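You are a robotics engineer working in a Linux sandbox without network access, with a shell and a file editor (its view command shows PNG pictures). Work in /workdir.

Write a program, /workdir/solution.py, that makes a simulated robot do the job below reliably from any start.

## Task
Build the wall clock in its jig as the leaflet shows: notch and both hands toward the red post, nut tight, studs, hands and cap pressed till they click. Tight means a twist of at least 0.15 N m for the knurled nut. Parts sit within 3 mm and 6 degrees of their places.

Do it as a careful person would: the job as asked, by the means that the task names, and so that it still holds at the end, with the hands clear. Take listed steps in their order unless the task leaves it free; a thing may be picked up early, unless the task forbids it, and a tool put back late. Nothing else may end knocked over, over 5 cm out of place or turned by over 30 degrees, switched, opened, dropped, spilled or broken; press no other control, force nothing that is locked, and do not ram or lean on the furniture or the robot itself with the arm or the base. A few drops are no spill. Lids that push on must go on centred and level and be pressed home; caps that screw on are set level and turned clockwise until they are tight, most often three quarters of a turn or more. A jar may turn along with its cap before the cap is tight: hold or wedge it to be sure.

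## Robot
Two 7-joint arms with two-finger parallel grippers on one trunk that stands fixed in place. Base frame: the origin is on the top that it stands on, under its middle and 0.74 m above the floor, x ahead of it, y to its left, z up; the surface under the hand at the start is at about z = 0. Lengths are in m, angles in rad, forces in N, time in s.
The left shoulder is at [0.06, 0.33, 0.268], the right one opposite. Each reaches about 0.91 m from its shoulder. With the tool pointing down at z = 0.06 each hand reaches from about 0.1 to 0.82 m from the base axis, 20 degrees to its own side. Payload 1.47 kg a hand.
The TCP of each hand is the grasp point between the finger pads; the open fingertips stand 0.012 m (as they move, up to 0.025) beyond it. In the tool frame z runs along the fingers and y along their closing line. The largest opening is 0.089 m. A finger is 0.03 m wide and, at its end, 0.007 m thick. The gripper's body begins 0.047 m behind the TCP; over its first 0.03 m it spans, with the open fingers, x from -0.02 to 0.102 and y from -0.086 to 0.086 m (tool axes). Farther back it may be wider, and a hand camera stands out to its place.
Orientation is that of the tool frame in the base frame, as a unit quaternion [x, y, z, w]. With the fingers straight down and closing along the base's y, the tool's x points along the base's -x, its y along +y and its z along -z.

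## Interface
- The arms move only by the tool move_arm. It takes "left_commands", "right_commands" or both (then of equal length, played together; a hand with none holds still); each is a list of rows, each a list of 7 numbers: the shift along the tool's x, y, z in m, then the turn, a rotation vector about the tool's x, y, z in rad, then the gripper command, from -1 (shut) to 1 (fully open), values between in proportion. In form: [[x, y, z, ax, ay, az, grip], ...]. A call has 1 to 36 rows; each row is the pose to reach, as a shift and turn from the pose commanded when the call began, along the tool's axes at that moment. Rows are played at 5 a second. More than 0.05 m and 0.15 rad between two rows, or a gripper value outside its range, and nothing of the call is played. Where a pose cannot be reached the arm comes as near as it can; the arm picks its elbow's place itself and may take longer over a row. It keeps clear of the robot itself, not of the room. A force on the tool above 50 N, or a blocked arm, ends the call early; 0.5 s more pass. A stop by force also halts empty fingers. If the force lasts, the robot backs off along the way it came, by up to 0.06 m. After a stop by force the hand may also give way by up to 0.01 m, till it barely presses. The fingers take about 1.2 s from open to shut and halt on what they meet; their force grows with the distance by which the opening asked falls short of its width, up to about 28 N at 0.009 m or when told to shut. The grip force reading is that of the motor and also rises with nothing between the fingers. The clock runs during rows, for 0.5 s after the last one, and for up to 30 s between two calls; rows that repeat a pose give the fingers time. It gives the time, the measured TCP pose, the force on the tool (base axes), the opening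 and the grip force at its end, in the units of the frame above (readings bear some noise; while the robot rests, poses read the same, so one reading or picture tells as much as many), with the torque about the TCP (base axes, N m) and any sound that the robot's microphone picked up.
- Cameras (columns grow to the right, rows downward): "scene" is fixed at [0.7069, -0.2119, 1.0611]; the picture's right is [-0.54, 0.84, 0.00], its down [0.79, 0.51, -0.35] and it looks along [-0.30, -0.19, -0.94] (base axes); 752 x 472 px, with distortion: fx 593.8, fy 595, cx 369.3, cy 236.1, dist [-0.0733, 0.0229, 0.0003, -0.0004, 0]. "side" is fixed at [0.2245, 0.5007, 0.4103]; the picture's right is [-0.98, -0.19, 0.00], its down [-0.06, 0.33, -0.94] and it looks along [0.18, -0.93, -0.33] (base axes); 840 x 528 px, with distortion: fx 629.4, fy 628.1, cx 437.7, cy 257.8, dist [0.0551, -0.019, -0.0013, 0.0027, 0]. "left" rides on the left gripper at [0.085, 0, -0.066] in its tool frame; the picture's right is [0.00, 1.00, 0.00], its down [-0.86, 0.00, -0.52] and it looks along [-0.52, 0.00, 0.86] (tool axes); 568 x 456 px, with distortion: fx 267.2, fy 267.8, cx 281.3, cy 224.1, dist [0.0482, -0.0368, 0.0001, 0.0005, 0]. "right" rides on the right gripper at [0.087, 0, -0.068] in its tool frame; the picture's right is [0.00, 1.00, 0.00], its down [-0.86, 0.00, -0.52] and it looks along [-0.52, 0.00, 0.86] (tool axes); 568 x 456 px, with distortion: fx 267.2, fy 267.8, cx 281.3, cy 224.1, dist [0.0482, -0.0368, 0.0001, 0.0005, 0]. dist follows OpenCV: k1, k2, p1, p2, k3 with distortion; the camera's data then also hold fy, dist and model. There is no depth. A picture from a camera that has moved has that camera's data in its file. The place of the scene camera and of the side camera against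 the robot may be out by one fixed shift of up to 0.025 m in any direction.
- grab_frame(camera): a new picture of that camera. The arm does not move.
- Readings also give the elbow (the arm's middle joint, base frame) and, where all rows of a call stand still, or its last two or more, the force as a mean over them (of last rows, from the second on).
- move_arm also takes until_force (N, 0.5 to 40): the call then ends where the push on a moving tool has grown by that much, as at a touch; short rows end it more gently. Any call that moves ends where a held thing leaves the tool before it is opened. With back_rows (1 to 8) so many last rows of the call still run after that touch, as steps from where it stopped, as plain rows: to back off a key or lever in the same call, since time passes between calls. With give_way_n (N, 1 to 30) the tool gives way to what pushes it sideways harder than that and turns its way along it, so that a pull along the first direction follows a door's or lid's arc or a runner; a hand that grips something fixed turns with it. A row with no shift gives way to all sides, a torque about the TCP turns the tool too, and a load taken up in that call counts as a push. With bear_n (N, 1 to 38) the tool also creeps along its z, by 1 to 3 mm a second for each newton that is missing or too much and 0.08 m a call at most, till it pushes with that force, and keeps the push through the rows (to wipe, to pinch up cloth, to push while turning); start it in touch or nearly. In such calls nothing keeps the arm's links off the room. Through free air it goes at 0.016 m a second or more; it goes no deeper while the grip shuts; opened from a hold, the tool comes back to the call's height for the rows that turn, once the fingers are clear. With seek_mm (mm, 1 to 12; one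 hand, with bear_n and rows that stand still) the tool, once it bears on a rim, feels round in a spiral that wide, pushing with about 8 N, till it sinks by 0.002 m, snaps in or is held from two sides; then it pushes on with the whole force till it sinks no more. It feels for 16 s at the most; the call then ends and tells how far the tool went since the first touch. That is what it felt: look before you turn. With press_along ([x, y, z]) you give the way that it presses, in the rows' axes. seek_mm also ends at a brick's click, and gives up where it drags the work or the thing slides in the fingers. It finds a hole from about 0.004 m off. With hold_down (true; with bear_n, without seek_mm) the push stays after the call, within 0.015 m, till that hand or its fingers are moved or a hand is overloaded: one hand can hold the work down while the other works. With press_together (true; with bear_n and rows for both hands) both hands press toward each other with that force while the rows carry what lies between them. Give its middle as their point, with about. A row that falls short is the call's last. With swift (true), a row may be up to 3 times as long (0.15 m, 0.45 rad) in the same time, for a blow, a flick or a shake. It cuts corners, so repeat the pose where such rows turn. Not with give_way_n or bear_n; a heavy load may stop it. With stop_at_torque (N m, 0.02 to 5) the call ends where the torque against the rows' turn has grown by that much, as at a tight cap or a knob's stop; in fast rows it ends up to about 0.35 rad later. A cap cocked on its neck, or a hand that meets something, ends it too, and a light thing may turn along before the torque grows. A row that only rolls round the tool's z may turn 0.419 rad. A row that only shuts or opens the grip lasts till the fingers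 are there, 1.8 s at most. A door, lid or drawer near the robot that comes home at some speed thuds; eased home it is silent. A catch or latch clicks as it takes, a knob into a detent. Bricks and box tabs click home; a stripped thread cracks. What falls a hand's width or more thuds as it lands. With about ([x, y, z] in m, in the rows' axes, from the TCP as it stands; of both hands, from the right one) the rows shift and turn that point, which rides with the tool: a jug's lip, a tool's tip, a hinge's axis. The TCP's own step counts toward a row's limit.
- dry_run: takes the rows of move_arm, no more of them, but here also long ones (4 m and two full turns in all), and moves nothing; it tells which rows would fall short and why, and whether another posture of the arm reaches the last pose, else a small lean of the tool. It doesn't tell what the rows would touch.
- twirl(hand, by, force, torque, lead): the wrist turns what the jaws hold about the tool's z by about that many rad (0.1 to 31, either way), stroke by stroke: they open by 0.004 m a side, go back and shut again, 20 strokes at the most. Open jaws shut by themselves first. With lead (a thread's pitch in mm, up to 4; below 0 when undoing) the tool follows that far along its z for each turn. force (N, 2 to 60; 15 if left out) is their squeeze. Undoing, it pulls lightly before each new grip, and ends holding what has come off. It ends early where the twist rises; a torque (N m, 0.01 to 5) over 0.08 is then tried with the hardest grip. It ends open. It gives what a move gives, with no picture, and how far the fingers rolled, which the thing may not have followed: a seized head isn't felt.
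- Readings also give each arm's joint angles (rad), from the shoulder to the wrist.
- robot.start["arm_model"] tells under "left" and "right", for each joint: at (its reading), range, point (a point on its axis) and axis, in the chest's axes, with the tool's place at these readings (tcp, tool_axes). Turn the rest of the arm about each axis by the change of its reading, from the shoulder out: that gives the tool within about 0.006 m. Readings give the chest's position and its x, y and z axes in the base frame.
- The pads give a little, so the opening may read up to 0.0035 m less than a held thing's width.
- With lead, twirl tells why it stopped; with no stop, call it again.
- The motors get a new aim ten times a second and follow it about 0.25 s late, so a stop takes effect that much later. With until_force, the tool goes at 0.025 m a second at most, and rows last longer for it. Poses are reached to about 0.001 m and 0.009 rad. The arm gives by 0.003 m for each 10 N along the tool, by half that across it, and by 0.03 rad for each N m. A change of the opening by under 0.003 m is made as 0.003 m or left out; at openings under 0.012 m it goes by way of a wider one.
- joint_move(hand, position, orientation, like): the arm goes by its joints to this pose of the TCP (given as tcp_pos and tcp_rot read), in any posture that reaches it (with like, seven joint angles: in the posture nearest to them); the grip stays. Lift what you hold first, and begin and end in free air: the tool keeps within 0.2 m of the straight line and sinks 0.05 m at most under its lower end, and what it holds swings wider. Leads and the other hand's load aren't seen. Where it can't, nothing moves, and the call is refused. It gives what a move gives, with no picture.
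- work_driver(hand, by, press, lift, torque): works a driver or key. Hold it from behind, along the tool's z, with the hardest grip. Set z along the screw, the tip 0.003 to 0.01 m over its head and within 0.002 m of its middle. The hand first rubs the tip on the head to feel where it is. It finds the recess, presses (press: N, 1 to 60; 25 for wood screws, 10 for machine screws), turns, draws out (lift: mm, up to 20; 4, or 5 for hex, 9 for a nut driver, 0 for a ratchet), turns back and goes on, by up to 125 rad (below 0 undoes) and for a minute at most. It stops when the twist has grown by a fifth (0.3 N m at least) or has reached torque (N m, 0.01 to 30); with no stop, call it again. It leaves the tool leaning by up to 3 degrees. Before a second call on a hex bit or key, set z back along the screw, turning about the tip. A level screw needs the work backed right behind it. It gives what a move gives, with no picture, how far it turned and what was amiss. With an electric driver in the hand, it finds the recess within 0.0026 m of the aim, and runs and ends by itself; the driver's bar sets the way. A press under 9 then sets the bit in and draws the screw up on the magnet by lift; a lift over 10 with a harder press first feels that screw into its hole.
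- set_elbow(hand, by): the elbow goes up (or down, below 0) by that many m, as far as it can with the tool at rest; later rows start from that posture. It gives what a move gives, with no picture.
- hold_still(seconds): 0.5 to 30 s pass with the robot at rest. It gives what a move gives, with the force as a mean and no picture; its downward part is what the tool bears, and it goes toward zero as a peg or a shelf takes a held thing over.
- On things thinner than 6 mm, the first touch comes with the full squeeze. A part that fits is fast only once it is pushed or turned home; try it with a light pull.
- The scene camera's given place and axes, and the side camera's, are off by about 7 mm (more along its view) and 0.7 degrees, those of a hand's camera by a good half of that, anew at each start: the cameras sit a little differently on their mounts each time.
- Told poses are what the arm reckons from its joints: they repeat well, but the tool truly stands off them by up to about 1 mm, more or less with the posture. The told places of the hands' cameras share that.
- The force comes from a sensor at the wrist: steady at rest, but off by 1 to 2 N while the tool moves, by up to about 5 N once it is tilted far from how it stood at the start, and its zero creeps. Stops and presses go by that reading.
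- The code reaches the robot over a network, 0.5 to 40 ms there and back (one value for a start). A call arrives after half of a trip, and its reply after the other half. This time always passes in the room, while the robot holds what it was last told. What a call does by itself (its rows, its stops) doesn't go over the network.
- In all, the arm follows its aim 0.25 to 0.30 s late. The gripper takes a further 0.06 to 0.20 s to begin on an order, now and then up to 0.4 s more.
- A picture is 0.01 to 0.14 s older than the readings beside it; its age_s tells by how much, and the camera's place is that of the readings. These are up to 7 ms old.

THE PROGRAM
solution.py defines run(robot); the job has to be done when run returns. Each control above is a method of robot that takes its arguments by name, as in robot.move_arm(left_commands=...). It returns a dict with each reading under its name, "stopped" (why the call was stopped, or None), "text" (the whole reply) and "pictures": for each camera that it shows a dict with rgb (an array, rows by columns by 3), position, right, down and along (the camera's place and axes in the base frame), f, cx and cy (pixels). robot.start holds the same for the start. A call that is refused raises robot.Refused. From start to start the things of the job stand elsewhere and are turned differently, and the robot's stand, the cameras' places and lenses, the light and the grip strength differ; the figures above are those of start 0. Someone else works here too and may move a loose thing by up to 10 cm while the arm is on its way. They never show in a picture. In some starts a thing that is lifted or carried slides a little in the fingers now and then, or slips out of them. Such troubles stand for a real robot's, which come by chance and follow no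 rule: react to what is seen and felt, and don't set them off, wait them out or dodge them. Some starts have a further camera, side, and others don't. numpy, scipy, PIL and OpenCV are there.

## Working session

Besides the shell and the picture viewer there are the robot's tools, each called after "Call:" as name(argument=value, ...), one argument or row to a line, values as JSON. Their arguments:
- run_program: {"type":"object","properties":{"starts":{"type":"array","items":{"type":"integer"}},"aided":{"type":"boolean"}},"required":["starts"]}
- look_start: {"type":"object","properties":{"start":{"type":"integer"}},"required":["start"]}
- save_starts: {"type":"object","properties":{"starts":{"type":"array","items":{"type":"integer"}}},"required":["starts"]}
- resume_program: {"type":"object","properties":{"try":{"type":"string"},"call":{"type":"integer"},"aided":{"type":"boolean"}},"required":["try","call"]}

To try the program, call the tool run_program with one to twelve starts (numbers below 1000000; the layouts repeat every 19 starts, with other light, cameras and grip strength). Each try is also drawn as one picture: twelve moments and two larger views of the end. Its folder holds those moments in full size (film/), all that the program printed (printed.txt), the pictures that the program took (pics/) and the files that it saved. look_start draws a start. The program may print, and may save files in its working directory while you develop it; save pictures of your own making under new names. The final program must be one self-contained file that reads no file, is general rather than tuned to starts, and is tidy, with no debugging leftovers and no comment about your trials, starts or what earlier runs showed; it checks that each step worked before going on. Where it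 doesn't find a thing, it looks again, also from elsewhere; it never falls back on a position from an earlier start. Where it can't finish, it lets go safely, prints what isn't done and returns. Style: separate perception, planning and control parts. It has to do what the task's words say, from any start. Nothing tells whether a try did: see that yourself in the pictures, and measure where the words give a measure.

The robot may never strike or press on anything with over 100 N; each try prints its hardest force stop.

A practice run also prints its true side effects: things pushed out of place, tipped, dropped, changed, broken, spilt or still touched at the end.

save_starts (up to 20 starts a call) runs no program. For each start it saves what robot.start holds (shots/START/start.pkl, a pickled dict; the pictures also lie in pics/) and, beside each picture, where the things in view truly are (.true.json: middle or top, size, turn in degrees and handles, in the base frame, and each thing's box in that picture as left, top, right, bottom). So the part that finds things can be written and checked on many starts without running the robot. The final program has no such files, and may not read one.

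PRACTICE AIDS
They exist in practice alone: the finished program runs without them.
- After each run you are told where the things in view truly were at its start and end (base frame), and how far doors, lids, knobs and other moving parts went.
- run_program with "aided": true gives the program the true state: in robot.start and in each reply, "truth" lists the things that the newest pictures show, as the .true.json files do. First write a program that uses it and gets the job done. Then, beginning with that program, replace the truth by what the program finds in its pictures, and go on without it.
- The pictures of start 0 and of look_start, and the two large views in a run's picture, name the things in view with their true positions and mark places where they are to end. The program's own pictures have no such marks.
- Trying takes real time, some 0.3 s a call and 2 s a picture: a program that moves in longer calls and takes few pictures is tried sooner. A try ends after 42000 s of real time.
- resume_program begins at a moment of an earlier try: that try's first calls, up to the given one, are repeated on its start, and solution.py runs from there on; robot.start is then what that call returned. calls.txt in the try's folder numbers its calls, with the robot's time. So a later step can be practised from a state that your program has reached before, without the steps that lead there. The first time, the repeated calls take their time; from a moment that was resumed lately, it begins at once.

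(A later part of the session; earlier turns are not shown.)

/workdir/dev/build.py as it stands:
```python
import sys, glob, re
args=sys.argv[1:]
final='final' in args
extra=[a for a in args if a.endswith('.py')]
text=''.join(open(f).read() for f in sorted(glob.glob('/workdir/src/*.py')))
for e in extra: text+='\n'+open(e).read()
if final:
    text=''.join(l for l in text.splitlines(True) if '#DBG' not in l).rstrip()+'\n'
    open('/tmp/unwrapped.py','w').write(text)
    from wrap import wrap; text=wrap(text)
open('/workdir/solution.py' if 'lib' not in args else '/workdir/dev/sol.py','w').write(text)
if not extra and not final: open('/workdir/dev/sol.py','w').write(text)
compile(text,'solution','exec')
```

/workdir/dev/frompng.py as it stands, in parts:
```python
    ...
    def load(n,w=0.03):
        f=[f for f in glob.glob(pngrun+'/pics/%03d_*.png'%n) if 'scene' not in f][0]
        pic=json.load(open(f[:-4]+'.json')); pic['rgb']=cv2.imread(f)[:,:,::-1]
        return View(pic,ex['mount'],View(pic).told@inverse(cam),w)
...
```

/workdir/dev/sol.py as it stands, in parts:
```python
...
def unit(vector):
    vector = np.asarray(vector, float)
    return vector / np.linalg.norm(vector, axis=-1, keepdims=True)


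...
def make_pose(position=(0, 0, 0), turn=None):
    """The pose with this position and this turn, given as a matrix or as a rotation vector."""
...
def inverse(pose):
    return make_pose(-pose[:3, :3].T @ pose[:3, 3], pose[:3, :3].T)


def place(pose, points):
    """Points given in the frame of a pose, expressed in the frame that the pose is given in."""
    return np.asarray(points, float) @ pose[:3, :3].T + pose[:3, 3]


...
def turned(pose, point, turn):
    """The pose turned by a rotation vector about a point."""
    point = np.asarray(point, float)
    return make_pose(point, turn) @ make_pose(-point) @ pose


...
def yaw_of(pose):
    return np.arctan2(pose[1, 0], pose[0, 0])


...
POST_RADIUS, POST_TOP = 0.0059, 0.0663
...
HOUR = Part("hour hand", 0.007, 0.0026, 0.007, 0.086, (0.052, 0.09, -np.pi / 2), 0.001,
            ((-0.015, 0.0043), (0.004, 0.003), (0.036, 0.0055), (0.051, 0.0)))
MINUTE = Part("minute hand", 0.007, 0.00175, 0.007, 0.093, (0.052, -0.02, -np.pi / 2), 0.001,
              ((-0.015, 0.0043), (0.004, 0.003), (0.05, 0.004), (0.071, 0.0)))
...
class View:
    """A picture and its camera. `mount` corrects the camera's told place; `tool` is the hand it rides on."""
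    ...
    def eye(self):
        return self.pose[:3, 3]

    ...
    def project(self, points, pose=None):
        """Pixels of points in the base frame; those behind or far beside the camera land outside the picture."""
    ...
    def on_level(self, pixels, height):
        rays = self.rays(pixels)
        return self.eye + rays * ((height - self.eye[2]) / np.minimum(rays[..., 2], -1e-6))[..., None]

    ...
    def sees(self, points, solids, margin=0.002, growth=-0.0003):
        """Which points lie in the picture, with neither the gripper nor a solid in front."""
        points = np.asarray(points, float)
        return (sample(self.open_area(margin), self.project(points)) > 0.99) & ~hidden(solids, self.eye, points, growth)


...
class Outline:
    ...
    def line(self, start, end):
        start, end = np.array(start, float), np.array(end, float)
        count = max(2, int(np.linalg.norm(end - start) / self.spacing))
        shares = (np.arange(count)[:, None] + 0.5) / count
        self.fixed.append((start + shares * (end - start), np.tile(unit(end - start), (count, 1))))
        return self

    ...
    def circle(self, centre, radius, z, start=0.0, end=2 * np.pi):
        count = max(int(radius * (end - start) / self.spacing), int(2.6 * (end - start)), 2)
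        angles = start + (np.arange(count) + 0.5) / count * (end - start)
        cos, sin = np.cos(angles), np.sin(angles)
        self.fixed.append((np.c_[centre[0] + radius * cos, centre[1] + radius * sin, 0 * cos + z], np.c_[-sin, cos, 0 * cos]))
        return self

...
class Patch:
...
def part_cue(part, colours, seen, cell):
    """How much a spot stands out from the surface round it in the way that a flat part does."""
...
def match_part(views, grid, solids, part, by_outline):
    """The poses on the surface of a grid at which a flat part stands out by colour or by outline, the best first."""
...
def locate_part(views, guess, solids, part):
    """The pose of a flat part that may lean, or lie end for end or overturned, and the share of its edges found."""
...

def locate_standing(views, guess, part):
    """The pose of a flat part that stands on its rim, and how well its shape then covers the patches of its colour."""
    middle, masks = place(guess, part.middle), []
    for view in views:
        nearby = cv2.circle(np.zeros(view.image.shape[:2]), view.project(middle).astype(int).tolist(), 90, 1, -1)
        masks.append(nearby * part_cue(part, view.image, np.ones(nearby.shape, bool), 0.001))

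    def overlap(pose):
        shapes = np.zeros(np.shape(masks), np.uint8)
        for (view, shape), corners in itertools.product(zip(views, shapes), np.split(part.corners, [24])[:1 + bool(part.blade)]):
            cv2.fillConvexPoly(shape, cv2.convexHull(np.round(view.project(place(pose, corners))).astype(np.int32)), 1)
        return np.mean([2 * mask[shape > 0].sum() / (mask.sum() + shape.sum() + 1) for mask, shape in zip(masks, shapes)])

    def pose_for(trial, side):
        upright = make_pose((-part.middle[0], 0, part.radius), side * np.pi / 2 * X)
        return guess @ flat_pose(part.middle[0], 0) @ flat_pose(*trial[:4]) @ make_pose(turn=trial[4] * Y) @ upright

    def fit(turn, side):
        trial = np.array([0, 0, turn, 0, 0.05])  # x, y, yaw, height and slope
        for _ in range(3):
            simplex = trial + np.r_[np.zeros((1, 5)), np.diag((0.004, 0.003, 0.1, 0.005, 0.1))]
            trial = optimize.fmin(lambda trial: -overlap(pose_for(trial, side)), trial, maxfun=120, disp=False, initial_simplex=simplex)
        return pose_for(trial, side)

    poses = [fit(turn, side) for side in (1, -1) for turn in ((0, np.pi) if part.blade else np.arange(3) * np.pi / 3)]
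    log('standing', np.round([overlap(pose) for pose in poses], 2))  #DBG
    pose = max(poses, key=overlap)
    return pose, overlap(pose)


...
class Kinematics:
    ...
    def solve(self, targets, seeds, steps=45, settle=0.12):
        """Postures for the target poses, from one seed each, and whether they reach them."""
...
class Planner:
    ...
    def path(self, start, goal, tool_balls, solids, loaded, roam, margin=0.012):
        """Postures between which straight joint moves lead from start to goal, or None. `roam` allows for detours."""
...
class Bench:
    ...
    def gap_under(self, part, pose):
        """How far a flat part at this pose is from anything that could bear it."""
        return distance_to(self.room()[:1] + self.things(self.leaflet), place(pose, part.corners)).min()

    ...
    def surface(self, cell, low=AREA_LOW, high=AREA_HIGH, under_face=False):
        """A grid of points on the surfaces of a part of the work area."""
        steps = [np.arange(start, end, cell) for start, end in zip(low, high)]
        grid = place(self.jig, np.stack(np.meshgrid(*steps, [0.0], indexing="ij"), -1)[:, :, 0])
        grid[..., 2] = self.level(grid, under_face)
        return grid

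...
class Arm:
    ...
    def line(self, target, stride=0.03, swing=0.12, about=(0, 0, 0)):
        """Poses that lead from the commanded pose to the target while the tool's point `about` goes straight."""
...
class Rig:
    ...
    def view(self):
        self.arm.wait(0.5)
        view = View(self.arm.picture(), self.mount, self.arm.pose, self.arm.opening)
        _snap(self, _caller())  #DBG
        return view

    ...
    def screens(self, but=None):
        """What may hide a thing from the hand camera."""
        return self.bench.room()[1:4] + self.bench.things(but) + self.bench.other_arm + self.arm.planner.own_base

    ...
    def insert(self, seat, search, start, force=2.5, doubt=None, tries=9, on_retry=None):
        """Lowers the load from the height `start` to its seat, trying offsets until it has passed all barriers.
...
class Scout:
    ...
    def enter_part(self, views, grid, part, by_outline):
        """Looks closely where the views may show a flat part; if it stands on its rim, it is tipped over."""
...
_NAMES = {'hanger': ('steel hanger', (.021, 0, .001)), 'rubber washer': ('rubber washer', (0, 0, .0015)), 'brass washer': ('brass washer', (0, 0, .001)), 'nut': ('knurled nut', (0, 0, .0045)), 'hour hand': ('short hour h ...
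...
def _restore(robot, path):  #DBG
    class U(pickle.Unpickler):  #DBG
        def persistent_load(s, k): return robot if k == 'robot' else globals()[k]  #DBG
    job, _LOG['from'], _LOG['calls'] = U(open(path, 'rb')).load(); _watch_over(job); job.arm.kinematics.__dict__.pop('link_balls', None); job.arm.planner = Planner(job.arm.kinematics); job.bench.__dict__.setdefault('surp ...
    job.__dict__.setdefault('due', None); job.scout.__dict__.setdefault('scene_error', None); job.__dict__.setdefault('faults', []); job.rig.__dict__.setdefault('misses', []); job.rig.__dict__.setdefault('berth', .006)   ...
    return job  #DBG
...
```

```bash
cd /workdir && sed -n 75,100p src/20_perception.py; sed -n 1,40p src/00_head.py; cd dev && cat > p49.py <<'E'
s=open('../src/24_search.py').read()
a=s.index('def locate_standing'); e=s.index('    return pose, overlap(pose)\n')+len('    return pose, overlap(pose)\n')
s=s[:a]+'''def hull_distance(corners, pixels):
    """How far pixels lie outside the convex hull of these corners."""
    hull = cv2.convexHull(corners.astype(np.float32))[:, 0]
    normals = unit((np.roll(hull, -1, 0) - hull)[:, ::-1] * (1, -1))
    return (pixels @ normals.T - (hull * normals).sum(1)).max(1)


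class Patch:
    """The pixels that a view shows in the colour of a flat part, and those round them where nothing could hide it."""

    def __init__(self, view, part, guess, solids):
        middle, everywhere = place(guess, part.middle), np.ones(view.image.shape[:2], bool)
        spine = view.project(place(guess, np.outer((-1, 3), part.middle))).astype(int).tolist()
        nearby = cv2.line(np.zeros(everywhere.shape), *spine, 1, 70)
        mask = ndimage.binary_fill_holes(nearby * part_cue(part, view.image, everywhere, 0.001) > 0.4)
        band = ndimage.binary_dilation(mask, iterations=6)
        pixels, inside = np.argwhere(band)[::3, ::-1], mask[band][::3]
        known = inside | view.sees(view.on_level(pixels, middle[2]), solids) if band.any() else inside
        self.view, self.pixels, self.sides = view, pixels[known], 2 * inside[known] - 1
        self.corners = part.corners
        self.pieces = [slice(0, 24), slice(24, 32), slice(28, 40)][:3 if part.blade else 1]  # hub, tail and blade

    def errors(self, pose):
        """How far each pixel lies on the wrong side of the part's silhouette, or too close to its edge."""
        corners = self.view.project(place(pose, self.corners))
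        outside = np.min([hull_distance(corners[piece], self.pixels) for piece in self.pieces], 0)
        return np.maximum(self.sides * outside + 0.5, 0)


def locate_by_colour(views, guess, solids, part):
    """The pose of a flat part, whichever way it lies, and the share by which its patches of colour differ from it."""
    patches = [Patch(view, part, guess, solids) for view in views]
    areas = [(patch.sides > 0).sum() for patch in patches]
    if sorted(areas)[-2] < 25:
        return guess, 1.0

    def errors(pose):
        return np.concatenate([patch.errors(pose) for patch in patches])

    def fit(start):
        def pose_for(trial):
            return start @ turned(make_pose(0.001 * trial[:3]), part.middle, trial[3:] * (0.15, 0.05, 0.05))

        found = optimize.least_squares(lambda trial: errors(pose_for(trial - 100)), np.full(6, 100.0), loss="soft_l1", diff_step=0.002, max_nfev=14)
        return pose_for(found.x - 100)

    turns = np.array([0, np.pi] if part.blade else [0, np.pi / 2])
    starts = [guess @ turned(turned(np.eye(4), part.middle, roll * X), part.middle, turn * Z) for turn in turns
              for roll in np.arange(6) * np.pi / 3]
    pose = min(map(fit, starts), key=lambda pose: errors(pose).sum())
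    return pose, (errors(pose) > 1).sum() / sum(areas)
'''+s[e:]
open('../src/24_search.py','w').write(s)
E
cp ../src/24_search.py /tmp/24_before49.py; python3 p49.py; cd ..; python3 dev/build.py lib; cat > dev/t101.py <<'E'
import sys, glob, pickle, re, os, numpy as np, time
sys.path.insert(0,'dev')
import sol; from sol import *
sol.log=lambda *a:None
class R: pass
np.set_printoptions(precision=1,suppress=True,linewidth=200)
ims=[]
for run,st,part,step in (('070_start253','059_start253/state_09',HOUR,3),('067_start272','067_start272/state_13',HOUR,3),('064_start254','059_start254/state_14',MINUTE,3),('062_start254','059_start254/state_14',MINUTE,4),('059_start254','059_start254/state_14',MINUTE,3),('056_start246','056_start246/state_13',HOUR,1)):
    job=sol._restore(R(),f'runs/{st}.pk'); b=job.bench; rig=job.rig; del b.waiting[part]
    fs=sorted(glob.glob(f'runs/{run}/*enter_part.pkl')); num=lambda f:int(os.path.basename(f)[:4]); pairs=[]
    while len(fs)>1:
        if num(fs[1])-num(fs[0])<8: pairs.append(fs[:2]); fs=fs[2:]
        else: fs=fs[1:]
    for pair in pairs[::step]:
        ds=[pickle.load(open(f,'rb')) for f in pair]; views=[View(d['pic'],d['mount'],d['tool'],d['w']) for d in ds]
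        rays=[v.pose[:3,:3]@unit(np.array([0,-np.tan(.21),1])) for v in views]; A=sum(np.eye(3)-np.outer(r,r) for r in rays)
        middle=np.linalg.solve(A,sum((np.eye(3)-np.outer(r,r))@v.eye for r,v in zip(rays,views)))
        corner=place(inverse(b.jig),middle)[:2]-.06; solids=rig.screens(b.board)+[i.ball for i in b.loose]
        closer=match_part(views,b.surface(.001,corner,corner+.12,middle[2]<POST_TOP),solids,part,False)
        if not closer: print(run,num(pair[1]),'no match'); continue
        t0=time.time(); pose,mis=locate_by_colour(views,closer[0],rig.screens(),part); t1=time.time()-t0
        p2,sup=locate_part(views,closer[0],rig.screens(),part)
        name,off=sol._NAMES[part.name]; ts=[t for d in ds for t in d['truth'] or [] if t['name']==name]
        def say(p):
            s=f"{place(inverse(b.jig),p[:3,3])*1e3} yaw {np.degrees(yaw_of(inverse(b.jig)@p)):.0f} tilt {np.degrees(np.arccos(p[2,2])):.0f} gap {b.gap_under(part,p)*1e3:.1f}"
            return s+(f" err {(ts[0]['centre']-place(p,off))*1e3}" if ts else '')
        print(run[:3],num(pair[1]),'true tilt',ts and ts[0]['tilt'],f'| mis {mis:.3f} {t1:.1f}s',say(pose),f'| sup {sup:.2f}',say(p2)[-42:],flush=True)
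E
export OMP_NUM_THREADS=1 OPENBLAS_NUM_THREADS=1; timeout 570 python3 dev/t101.py
```

```text
            centres = place(self.tool, balls[:, :3])
            for centre, pixel, radius in zip(centres, self.project(centres), balls[:, 3]):
                cv2.circle(area, tuple(np.round(pixel).astype(int).tolist()),
                           int(1.1 * (radius + margin) * self.scale(centre)), 0, -1)
        return area

    def sees(self, points, solids, margin=0.002, growth=-0.0003):
        """Which points lie in the picture, with neither the gripper nor a solid in front."""
        points = np.asarray(points, float)
        return (sample(self.open_area(margin), self.project(points)) > 0.99) & ~hidden(solids, self.eye, points, growth)


def sample(image, pixels):
    """Interpolated values of an image at pixels of any shape; 0 outside."""
    flat = np.asarray(pixels, np.float32).reshape(-1, 2)
    padding = ((0, -len(flat) % 512), (0, 0))
    padded = np.pad(flat, padding).reshape(-1, 512, 2) if len(flat) else np.zeros((1, 1, 2), "f")
    values = cv2.remap(image, padded, None, cv2.INTER_LINEAR, borderMode=cv2.BORDER_CONSTANT)
    return values.reshape(-1, *image.shape[2:])[:len(flat)].reshape(*np.shape(pixels)[:-1], *image.shape[2:])


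# ----------------------------------------------------------------------------------------------------------------------
# Fitting the edges of a known shape to pictures
# ----------------------------------------------------------------------------------------------------------------------

class Outline:
"""Builds the wall clock in its jig with the arm that stands nearer to it.

The file has five parts: geometry and the kit's dimensions, perception, planning, control and the job itself.
Lengths are in metres, angles in radians, forces in newtons. A pose is a 4 x 4 matrix in the base frame.
"""
import copy
import itertools
from contextlib import suppress
from dataclasses import dataclass, replace
from functools import cached_property, partial

import cv2
import numpy as np
from scipy import ndimage, optimize
from scipy.spatial.transform import Rotation
import pickle, time, traceback  #DBG
np.set_printoptions(precision=4, suppress=True, linewidth=250)  #DBG
_LOG = {'file': None, 'n': 0, 't0': time.time(), 't': 0, 'calls': 0}  #DBG
def log(*a):  #DBG
    if _LOG['file'] is None: _LOG['file'] = open('log.txt', 'w', buffering=1)  #DBG
    print('[%d %.0f %.0f]' % (_LOG['calls'], _LOG['t'], time.time() - _LOG['t0']), *a, file=_LOG['file'])  #DBG
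def _watch(limit):  #DBG
    import threading, os, ctypes  #DBG
    main = threading.get_ident()  #DBG
    def bark():  #DBG
        time.sleep(limit); log('WATCHDOG'); ctypes.pythonapi.PyThreadState_SetAsyncExc(ctypes.c_ulong(main), ctypes.py_object(KeyboardInterrupt)); time.sleep(60); os._exit(3)  #DBG
    threading.Thread(target=bark, daemon=True).start()  #DBG
def mm(v): return np.round(np.asarray(v, float) * 1e3, 2)  #DBG

# ======================================================================================================================
# Geometry
# ======================================================================================================================

X, Y, Z = np.eye(3)


class Trouble(Exception):
    """A step could not be done."""
    def __init__(self, *a): log('RAISED', *a); super().__init__(*a)  #DBG

070 319 true tilt 90 | mis 0.251 0.6s [   3.  -106.1   24.8] yaw -87 tilt 90 gap 3.1 err [ 0.1  0.5 -3.7] | sup 0.34 aw -96 tilt 7 gap 5.4 err [ 4.1 -1.9 -5. ]
070 429 true tilt 90 | mis 0.024 0.6s [   1.8 -106.3   23.2] yaw -90 tilt 83 gap -0.8 err [-0.1  1.2 -1.3] | sup 0.21 w -93 tilt 5 gap -4.4 err [-7.2  1.6 19.6]
070 538 true tilt 90 | mis 0.237 0.6s [   1.4 -106.8   25.7] yaw -92 tilt 90 gap 3.2 err [ 0.8  1.1 -4.2] | sup 0.39 -108 tilt 171 gap 1.2 err [ 4.1 -2.7 -1.9]
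070 723 true tilt 90 | mis 0.121 0.6s [   0.2 -106.4   20.2] yaw -92 tilt 95 gap -1.0 err [ 1.4 -0.1  0.9] | sup 0.37 -81 tilt 170 gap -5.5 err [11.8 -2.7  4.9]
070 809 true tilt 90 | mis 0.113 0.6s [   1.5 -106.2   22.5] yaw -91 tilt 90 gap 1.5 err [ 0.3  0.8 -1.8] | sup 0.39  78 tilt 162 gap -4.4 err [ 0.2 -0.2  3.6]
070 942 true tilt 90 | mis 0.058 0.6s [   1.1 -106.3   21.7] yaw -91 tilt 93 gap 0.4 err [ 0.5  0.7 -1.7] | sup 0.15 -90 tilt 14 gap -16.9 err [ 5.3 -9.5 25.6]
070 1038 true tilt 90 | mis 0.227 0.6s [   1.7 -106.8   24.2] yaw -92 tilt 91 gap 2.8 err [ 0.8  1.3 -3.2] | sup 0.36 w -103 tilt 164 gap -2.6 err [4.9 0.2 0.9]
070 1234 true tilt 90 | mis 0.126 0.6s [   1.5 -106.2   22.4] yaw -91 tilt 91 gap 1.3 err [ 0.3  0.8 -1.6] | sup 0.45 w 80 tilt 11 gap -2.5 err [ 0.3 -0.7 -0.7]
067 816 true tilt [] | mis 0.014 0.6s [  3.8 -77.9  15.6] yaw -50 tilt 175 gap 0.9 | sup 0.20 8 -105.7    0.3] yaw 132 tilt 173 gap -7.8
067 975 true tilt [] | mis 0.032 0.5s [  4.3 -78.8  11.5] yaw -50 tilt 20 gap -1.5 | sup 0.79 3.5 -77.6  13.4] yaw -49 tilt 174 gap -0.1
067 1036 true tilt [] | mis 0.028 0.6s [  3.8 -77.   16.3] yaw -51 tilt 170 gap 1.0 | sup 0.75  3.6 -77.9  14.7] yaw -49 tilt 174 gap 1.4
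067 1097 true tilt [] | mis 0.027 0.5s [  3.7 -77.3  14.9] yaw -50 tilt 174 gap 1.1 | sup 0.76  3.5 -77.6  14. ] yaw -49 tilt 174 gap 0.4
067 1158 true tilt [] | mis 0.034 0.5s [  4.3 -78.2  17.2] yaw -50 tilt 178 gap 1.5 | sup 0.79  3.8 -77.9  14.7] yaw -49 tilt 173 gap 1.1
067 1218 true tilt [] | mis 0.236 0.4s [  40.9 -119.    16.8] yaw 132 tilt 141 gap -7.0 | sup 0.38 8.2 -130.    45.8] yaw 139 tilt 4 gap 15.4
064 977 true tilt 175 | mis 0.185 0.8s [ 10.  -53.3  77.8] yaw 2 tilt 170 gap -2.3 err [ 0.5  2.4 -4.8] | sup 0.92 aw 5 tilt 175 gap 0.1 err [-0.8  1.6 -0.6]
064 1081 true tilt 171 | mis 0.052 0.6s [  45.5 -112.2   23.5] yaw 0 tilt 168 gap 1.3 err [ 0.1  0.8 -0.6] | sup 0.93 aw 0 tilt 171 gap 1.0 err [-0.8  1.7 -0.1]
064 1221 true tilt 175 | mis 0.045 0.7s [ 152.5 -267.6    9.1] yaw -160 tilt 175 gap 1.5 err [ 0.8 -0.1 -1.5] | sup 0.94 160 tilt 174 gap -0.5 err [ 1.3 -0.6 -0.3]
064_start254 1332 no match
064_start254 1384 no match
064_start254 1434 no match
064 1466 true tilt 0 | mis 0.014 0.5s [  4.2 -79.    0.3] yaw -15 tilt 10 gap -0.9 err [ 0.9 -0.8 -0.4] | sup 0.88 w -15 tilt 3 gap -0.3 err [-0.1  1.4 -0.5]
064 1542 true tilt 0 | mis 0.033 0.4s [  4.3 -79.1   0.2] yaw -15 tilt 8 gap -0.8 err [ 0.9 -0.6  0. ] | sup 0.85 aw -15 tilt 176 gap -0.8 err [0.5 0.7 2.8]
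064 1600 true tilt 0 | mis 0.019 0.5s [  4.4 -78.8   0.1] yaw -14 tilt 8 gap -1.1 err [ 0.6 -0.9 -0.8] | sup 0.86  yaw -15 tilt 2 gap -0.9 err [0.4 0.7 0.7]
064 1651 true tilt 0 | mis 0.031 0.4s [  4.9 -78.8   1.3] yaw -14 tilt 15 gap -0.5 err [-0.1 -0.6 -1.5] | sup 0.87 w -15 tilt 2 gap -0.1 err [-0.2  1.5 -0.7]
064_start254 1713 no match
062 975 true tilt 175 | mis 0.181 0.7s [ 10.6 -51.5  72.2] yaw 1 tilt 30 gap -2.9 err [ 1.   2.3 -5.9] | sup 0.91 w 5 tilt 174 gap -0.2 err [-0.8  1.3 -0.1]
062 1180 true tilt 0 | mis 0.122 0.7s [ 182.5 -299.3   -4. ] yaw -48 tilt 121 gap -13.5 err [ 3.2 -0.9  6.2] | sup 0.94  yaw -50 tilt 1 gap -0.2 err [0.5 1.6 0. ]
062 1338 true tilt 180 | mis 0.042 0.7s [  21.5 -137.3   21.5] yaw -54 tilt 3 gap -1.0 err [ 0.7  0.5 -4.8] | sup 0.94 yaw -54 tilt 179 gap 1.1 err [0.9 1.5 0.1]
062 1523 true tilt 0 | mis 0.010 0.7s [ 146.3 -146.3    1.7] yaw -80 tilt 4 gap -0.3 err [ 0.4  1.6 -0.4] | sup 0.98  yaw -80 tilt 0 gap -0.3 err [0.5 1.3 0.6]
062 1622 true tilt 151 | mis 0.051 0.6s [ -1.8 -91.4  12.1] yaw -27 tilt 160 gap 3.2 err [-0.2  2.  -2.3] | sup 0.37 yaw -33 tilt 15 gap -6.5 err [1.1 7.5 8. ]
062 1807 true tilt 175 | mis 0.050 0.6s [ -1.8 -90.1  10.3] yaw 1 tilt 162 gap 0.2 err [-0.9  1.3 -1.7] | sup 0.93 aw 0 tilt 174 gap 0.6 err [-0.8  1.5 -0.6]
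059 974 true tilt [] | mis 0.048 0.7s [ 43.4 -92.4  10.8] yaw -28 tilt 161 gap 1.9 | sup 0.73 44.7 -92.9   9.9] yaw -28 tilt 161 gap 1.0
059 1127 true tilt [] | mis 0.054 0.8s [ 45.6 -91.5  12.5] yaw -28 tilt 145 gap 2.7 | sup 0.82 45.6 -92.5  11.7] yaw -28 tilt 157 gap 2.6
056 705 true tilt [] | mis 0.030 0.7s [  40.9 -165.5   26.2] yaw -65 tilt 17 gap 0.4 | sup 0.90 0.7 -166.    25.2] yaw -64 tilt 13 gap 0.5
```

```bash
cd /workdir && python3 - <<'E'
s=open('dev/t101.py').read()
s=s.replace("    for pair in pairs[::step]:\n","    for pair in pairs[::step]:\n        if sys.argv[1:] and f'{run[:3]}:{num(pair[1])}' not in sys.argv[1:]: continue\n")
s+='''        for v in views if sys.argv[1:] else []:
            p=Patch(v,part,closer[0],rig.screens()); c=v.project(place(pose,part.middle)).astype(int); K=3
            im=cv2.resize(cv2.getRectSubPix((255*(v.image[...,::-1]/255)**.7).astype(np.uint8),(131,131),tuple(map(float,c))),None,fx=K,fy=K)
            T=lambda q:tuple(np.round((q-c+65.5)*K-.5).astype(int).tolist())
            for q,e,sd in zip(p.pixels,p.errors(pose),p.sides):
                if e>1: cv2.circle(im,T(q),1,(0,255,255) if sd>0 else (255,0,0),-1)
            for pc in p.pieces: cv2.polylines(im,[cv2.convexHull(np.array([T(q) for q in v.project(place(pose,part.corners[pc]))]))],True,(255,255,255),1)
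            ims.append(im)
if ims:
    while len(ims)%4: ims.append(ims[0]*0)
    cv2.imwrite('view/a.png',np.vstack([np.hstack(ims[i:i+4]) for i in range(0,len(ims),4)]))
'''
open('dev/t101.py','w').write(s)
E
python3 dev/t101.py 070:319 067:975 067:1218 062:1180 062:1338 064:977 | cut -c1-100
```

```text
070 319 true tilt 90 | mis 0.251 0.6s [   3.  -106.1   24.8] yaw -87 tilt 90 gap 3.1 err [ 0.1  0.5 
067 975 true tilt [] | mis 0.032 0.5s [  4.3 -78.8  11.5] yaw -50 tilt 20 gap -1.5 | sup 0.79 3.5 -7
067 1218 true tilt [] | mis 0.236 0.5s [  40.9 -119.    16.8] yaw 132 tilt 141 gap -7.0 | sup 0.38 8
064 977 true tilt 175 | mis 0.185 0.8s [ 10.  -53.3  77.8] yaw 2 tilt 170 gap -2.3 err [ 0.5  2.4 -4
062 1180 true tilt 0 | mis 0.122 0.7s [ 182.5 -299.3   -4. ] yaw -48 tilt 121 gap -13.5 err [ 3.2 -0
062 1338 true tilt 180 | mis 0.042 0.7s [  21.5 -137.3   21.5] yaw -54 tilt 3 gap -1.0 err [ 0.7  0.
```

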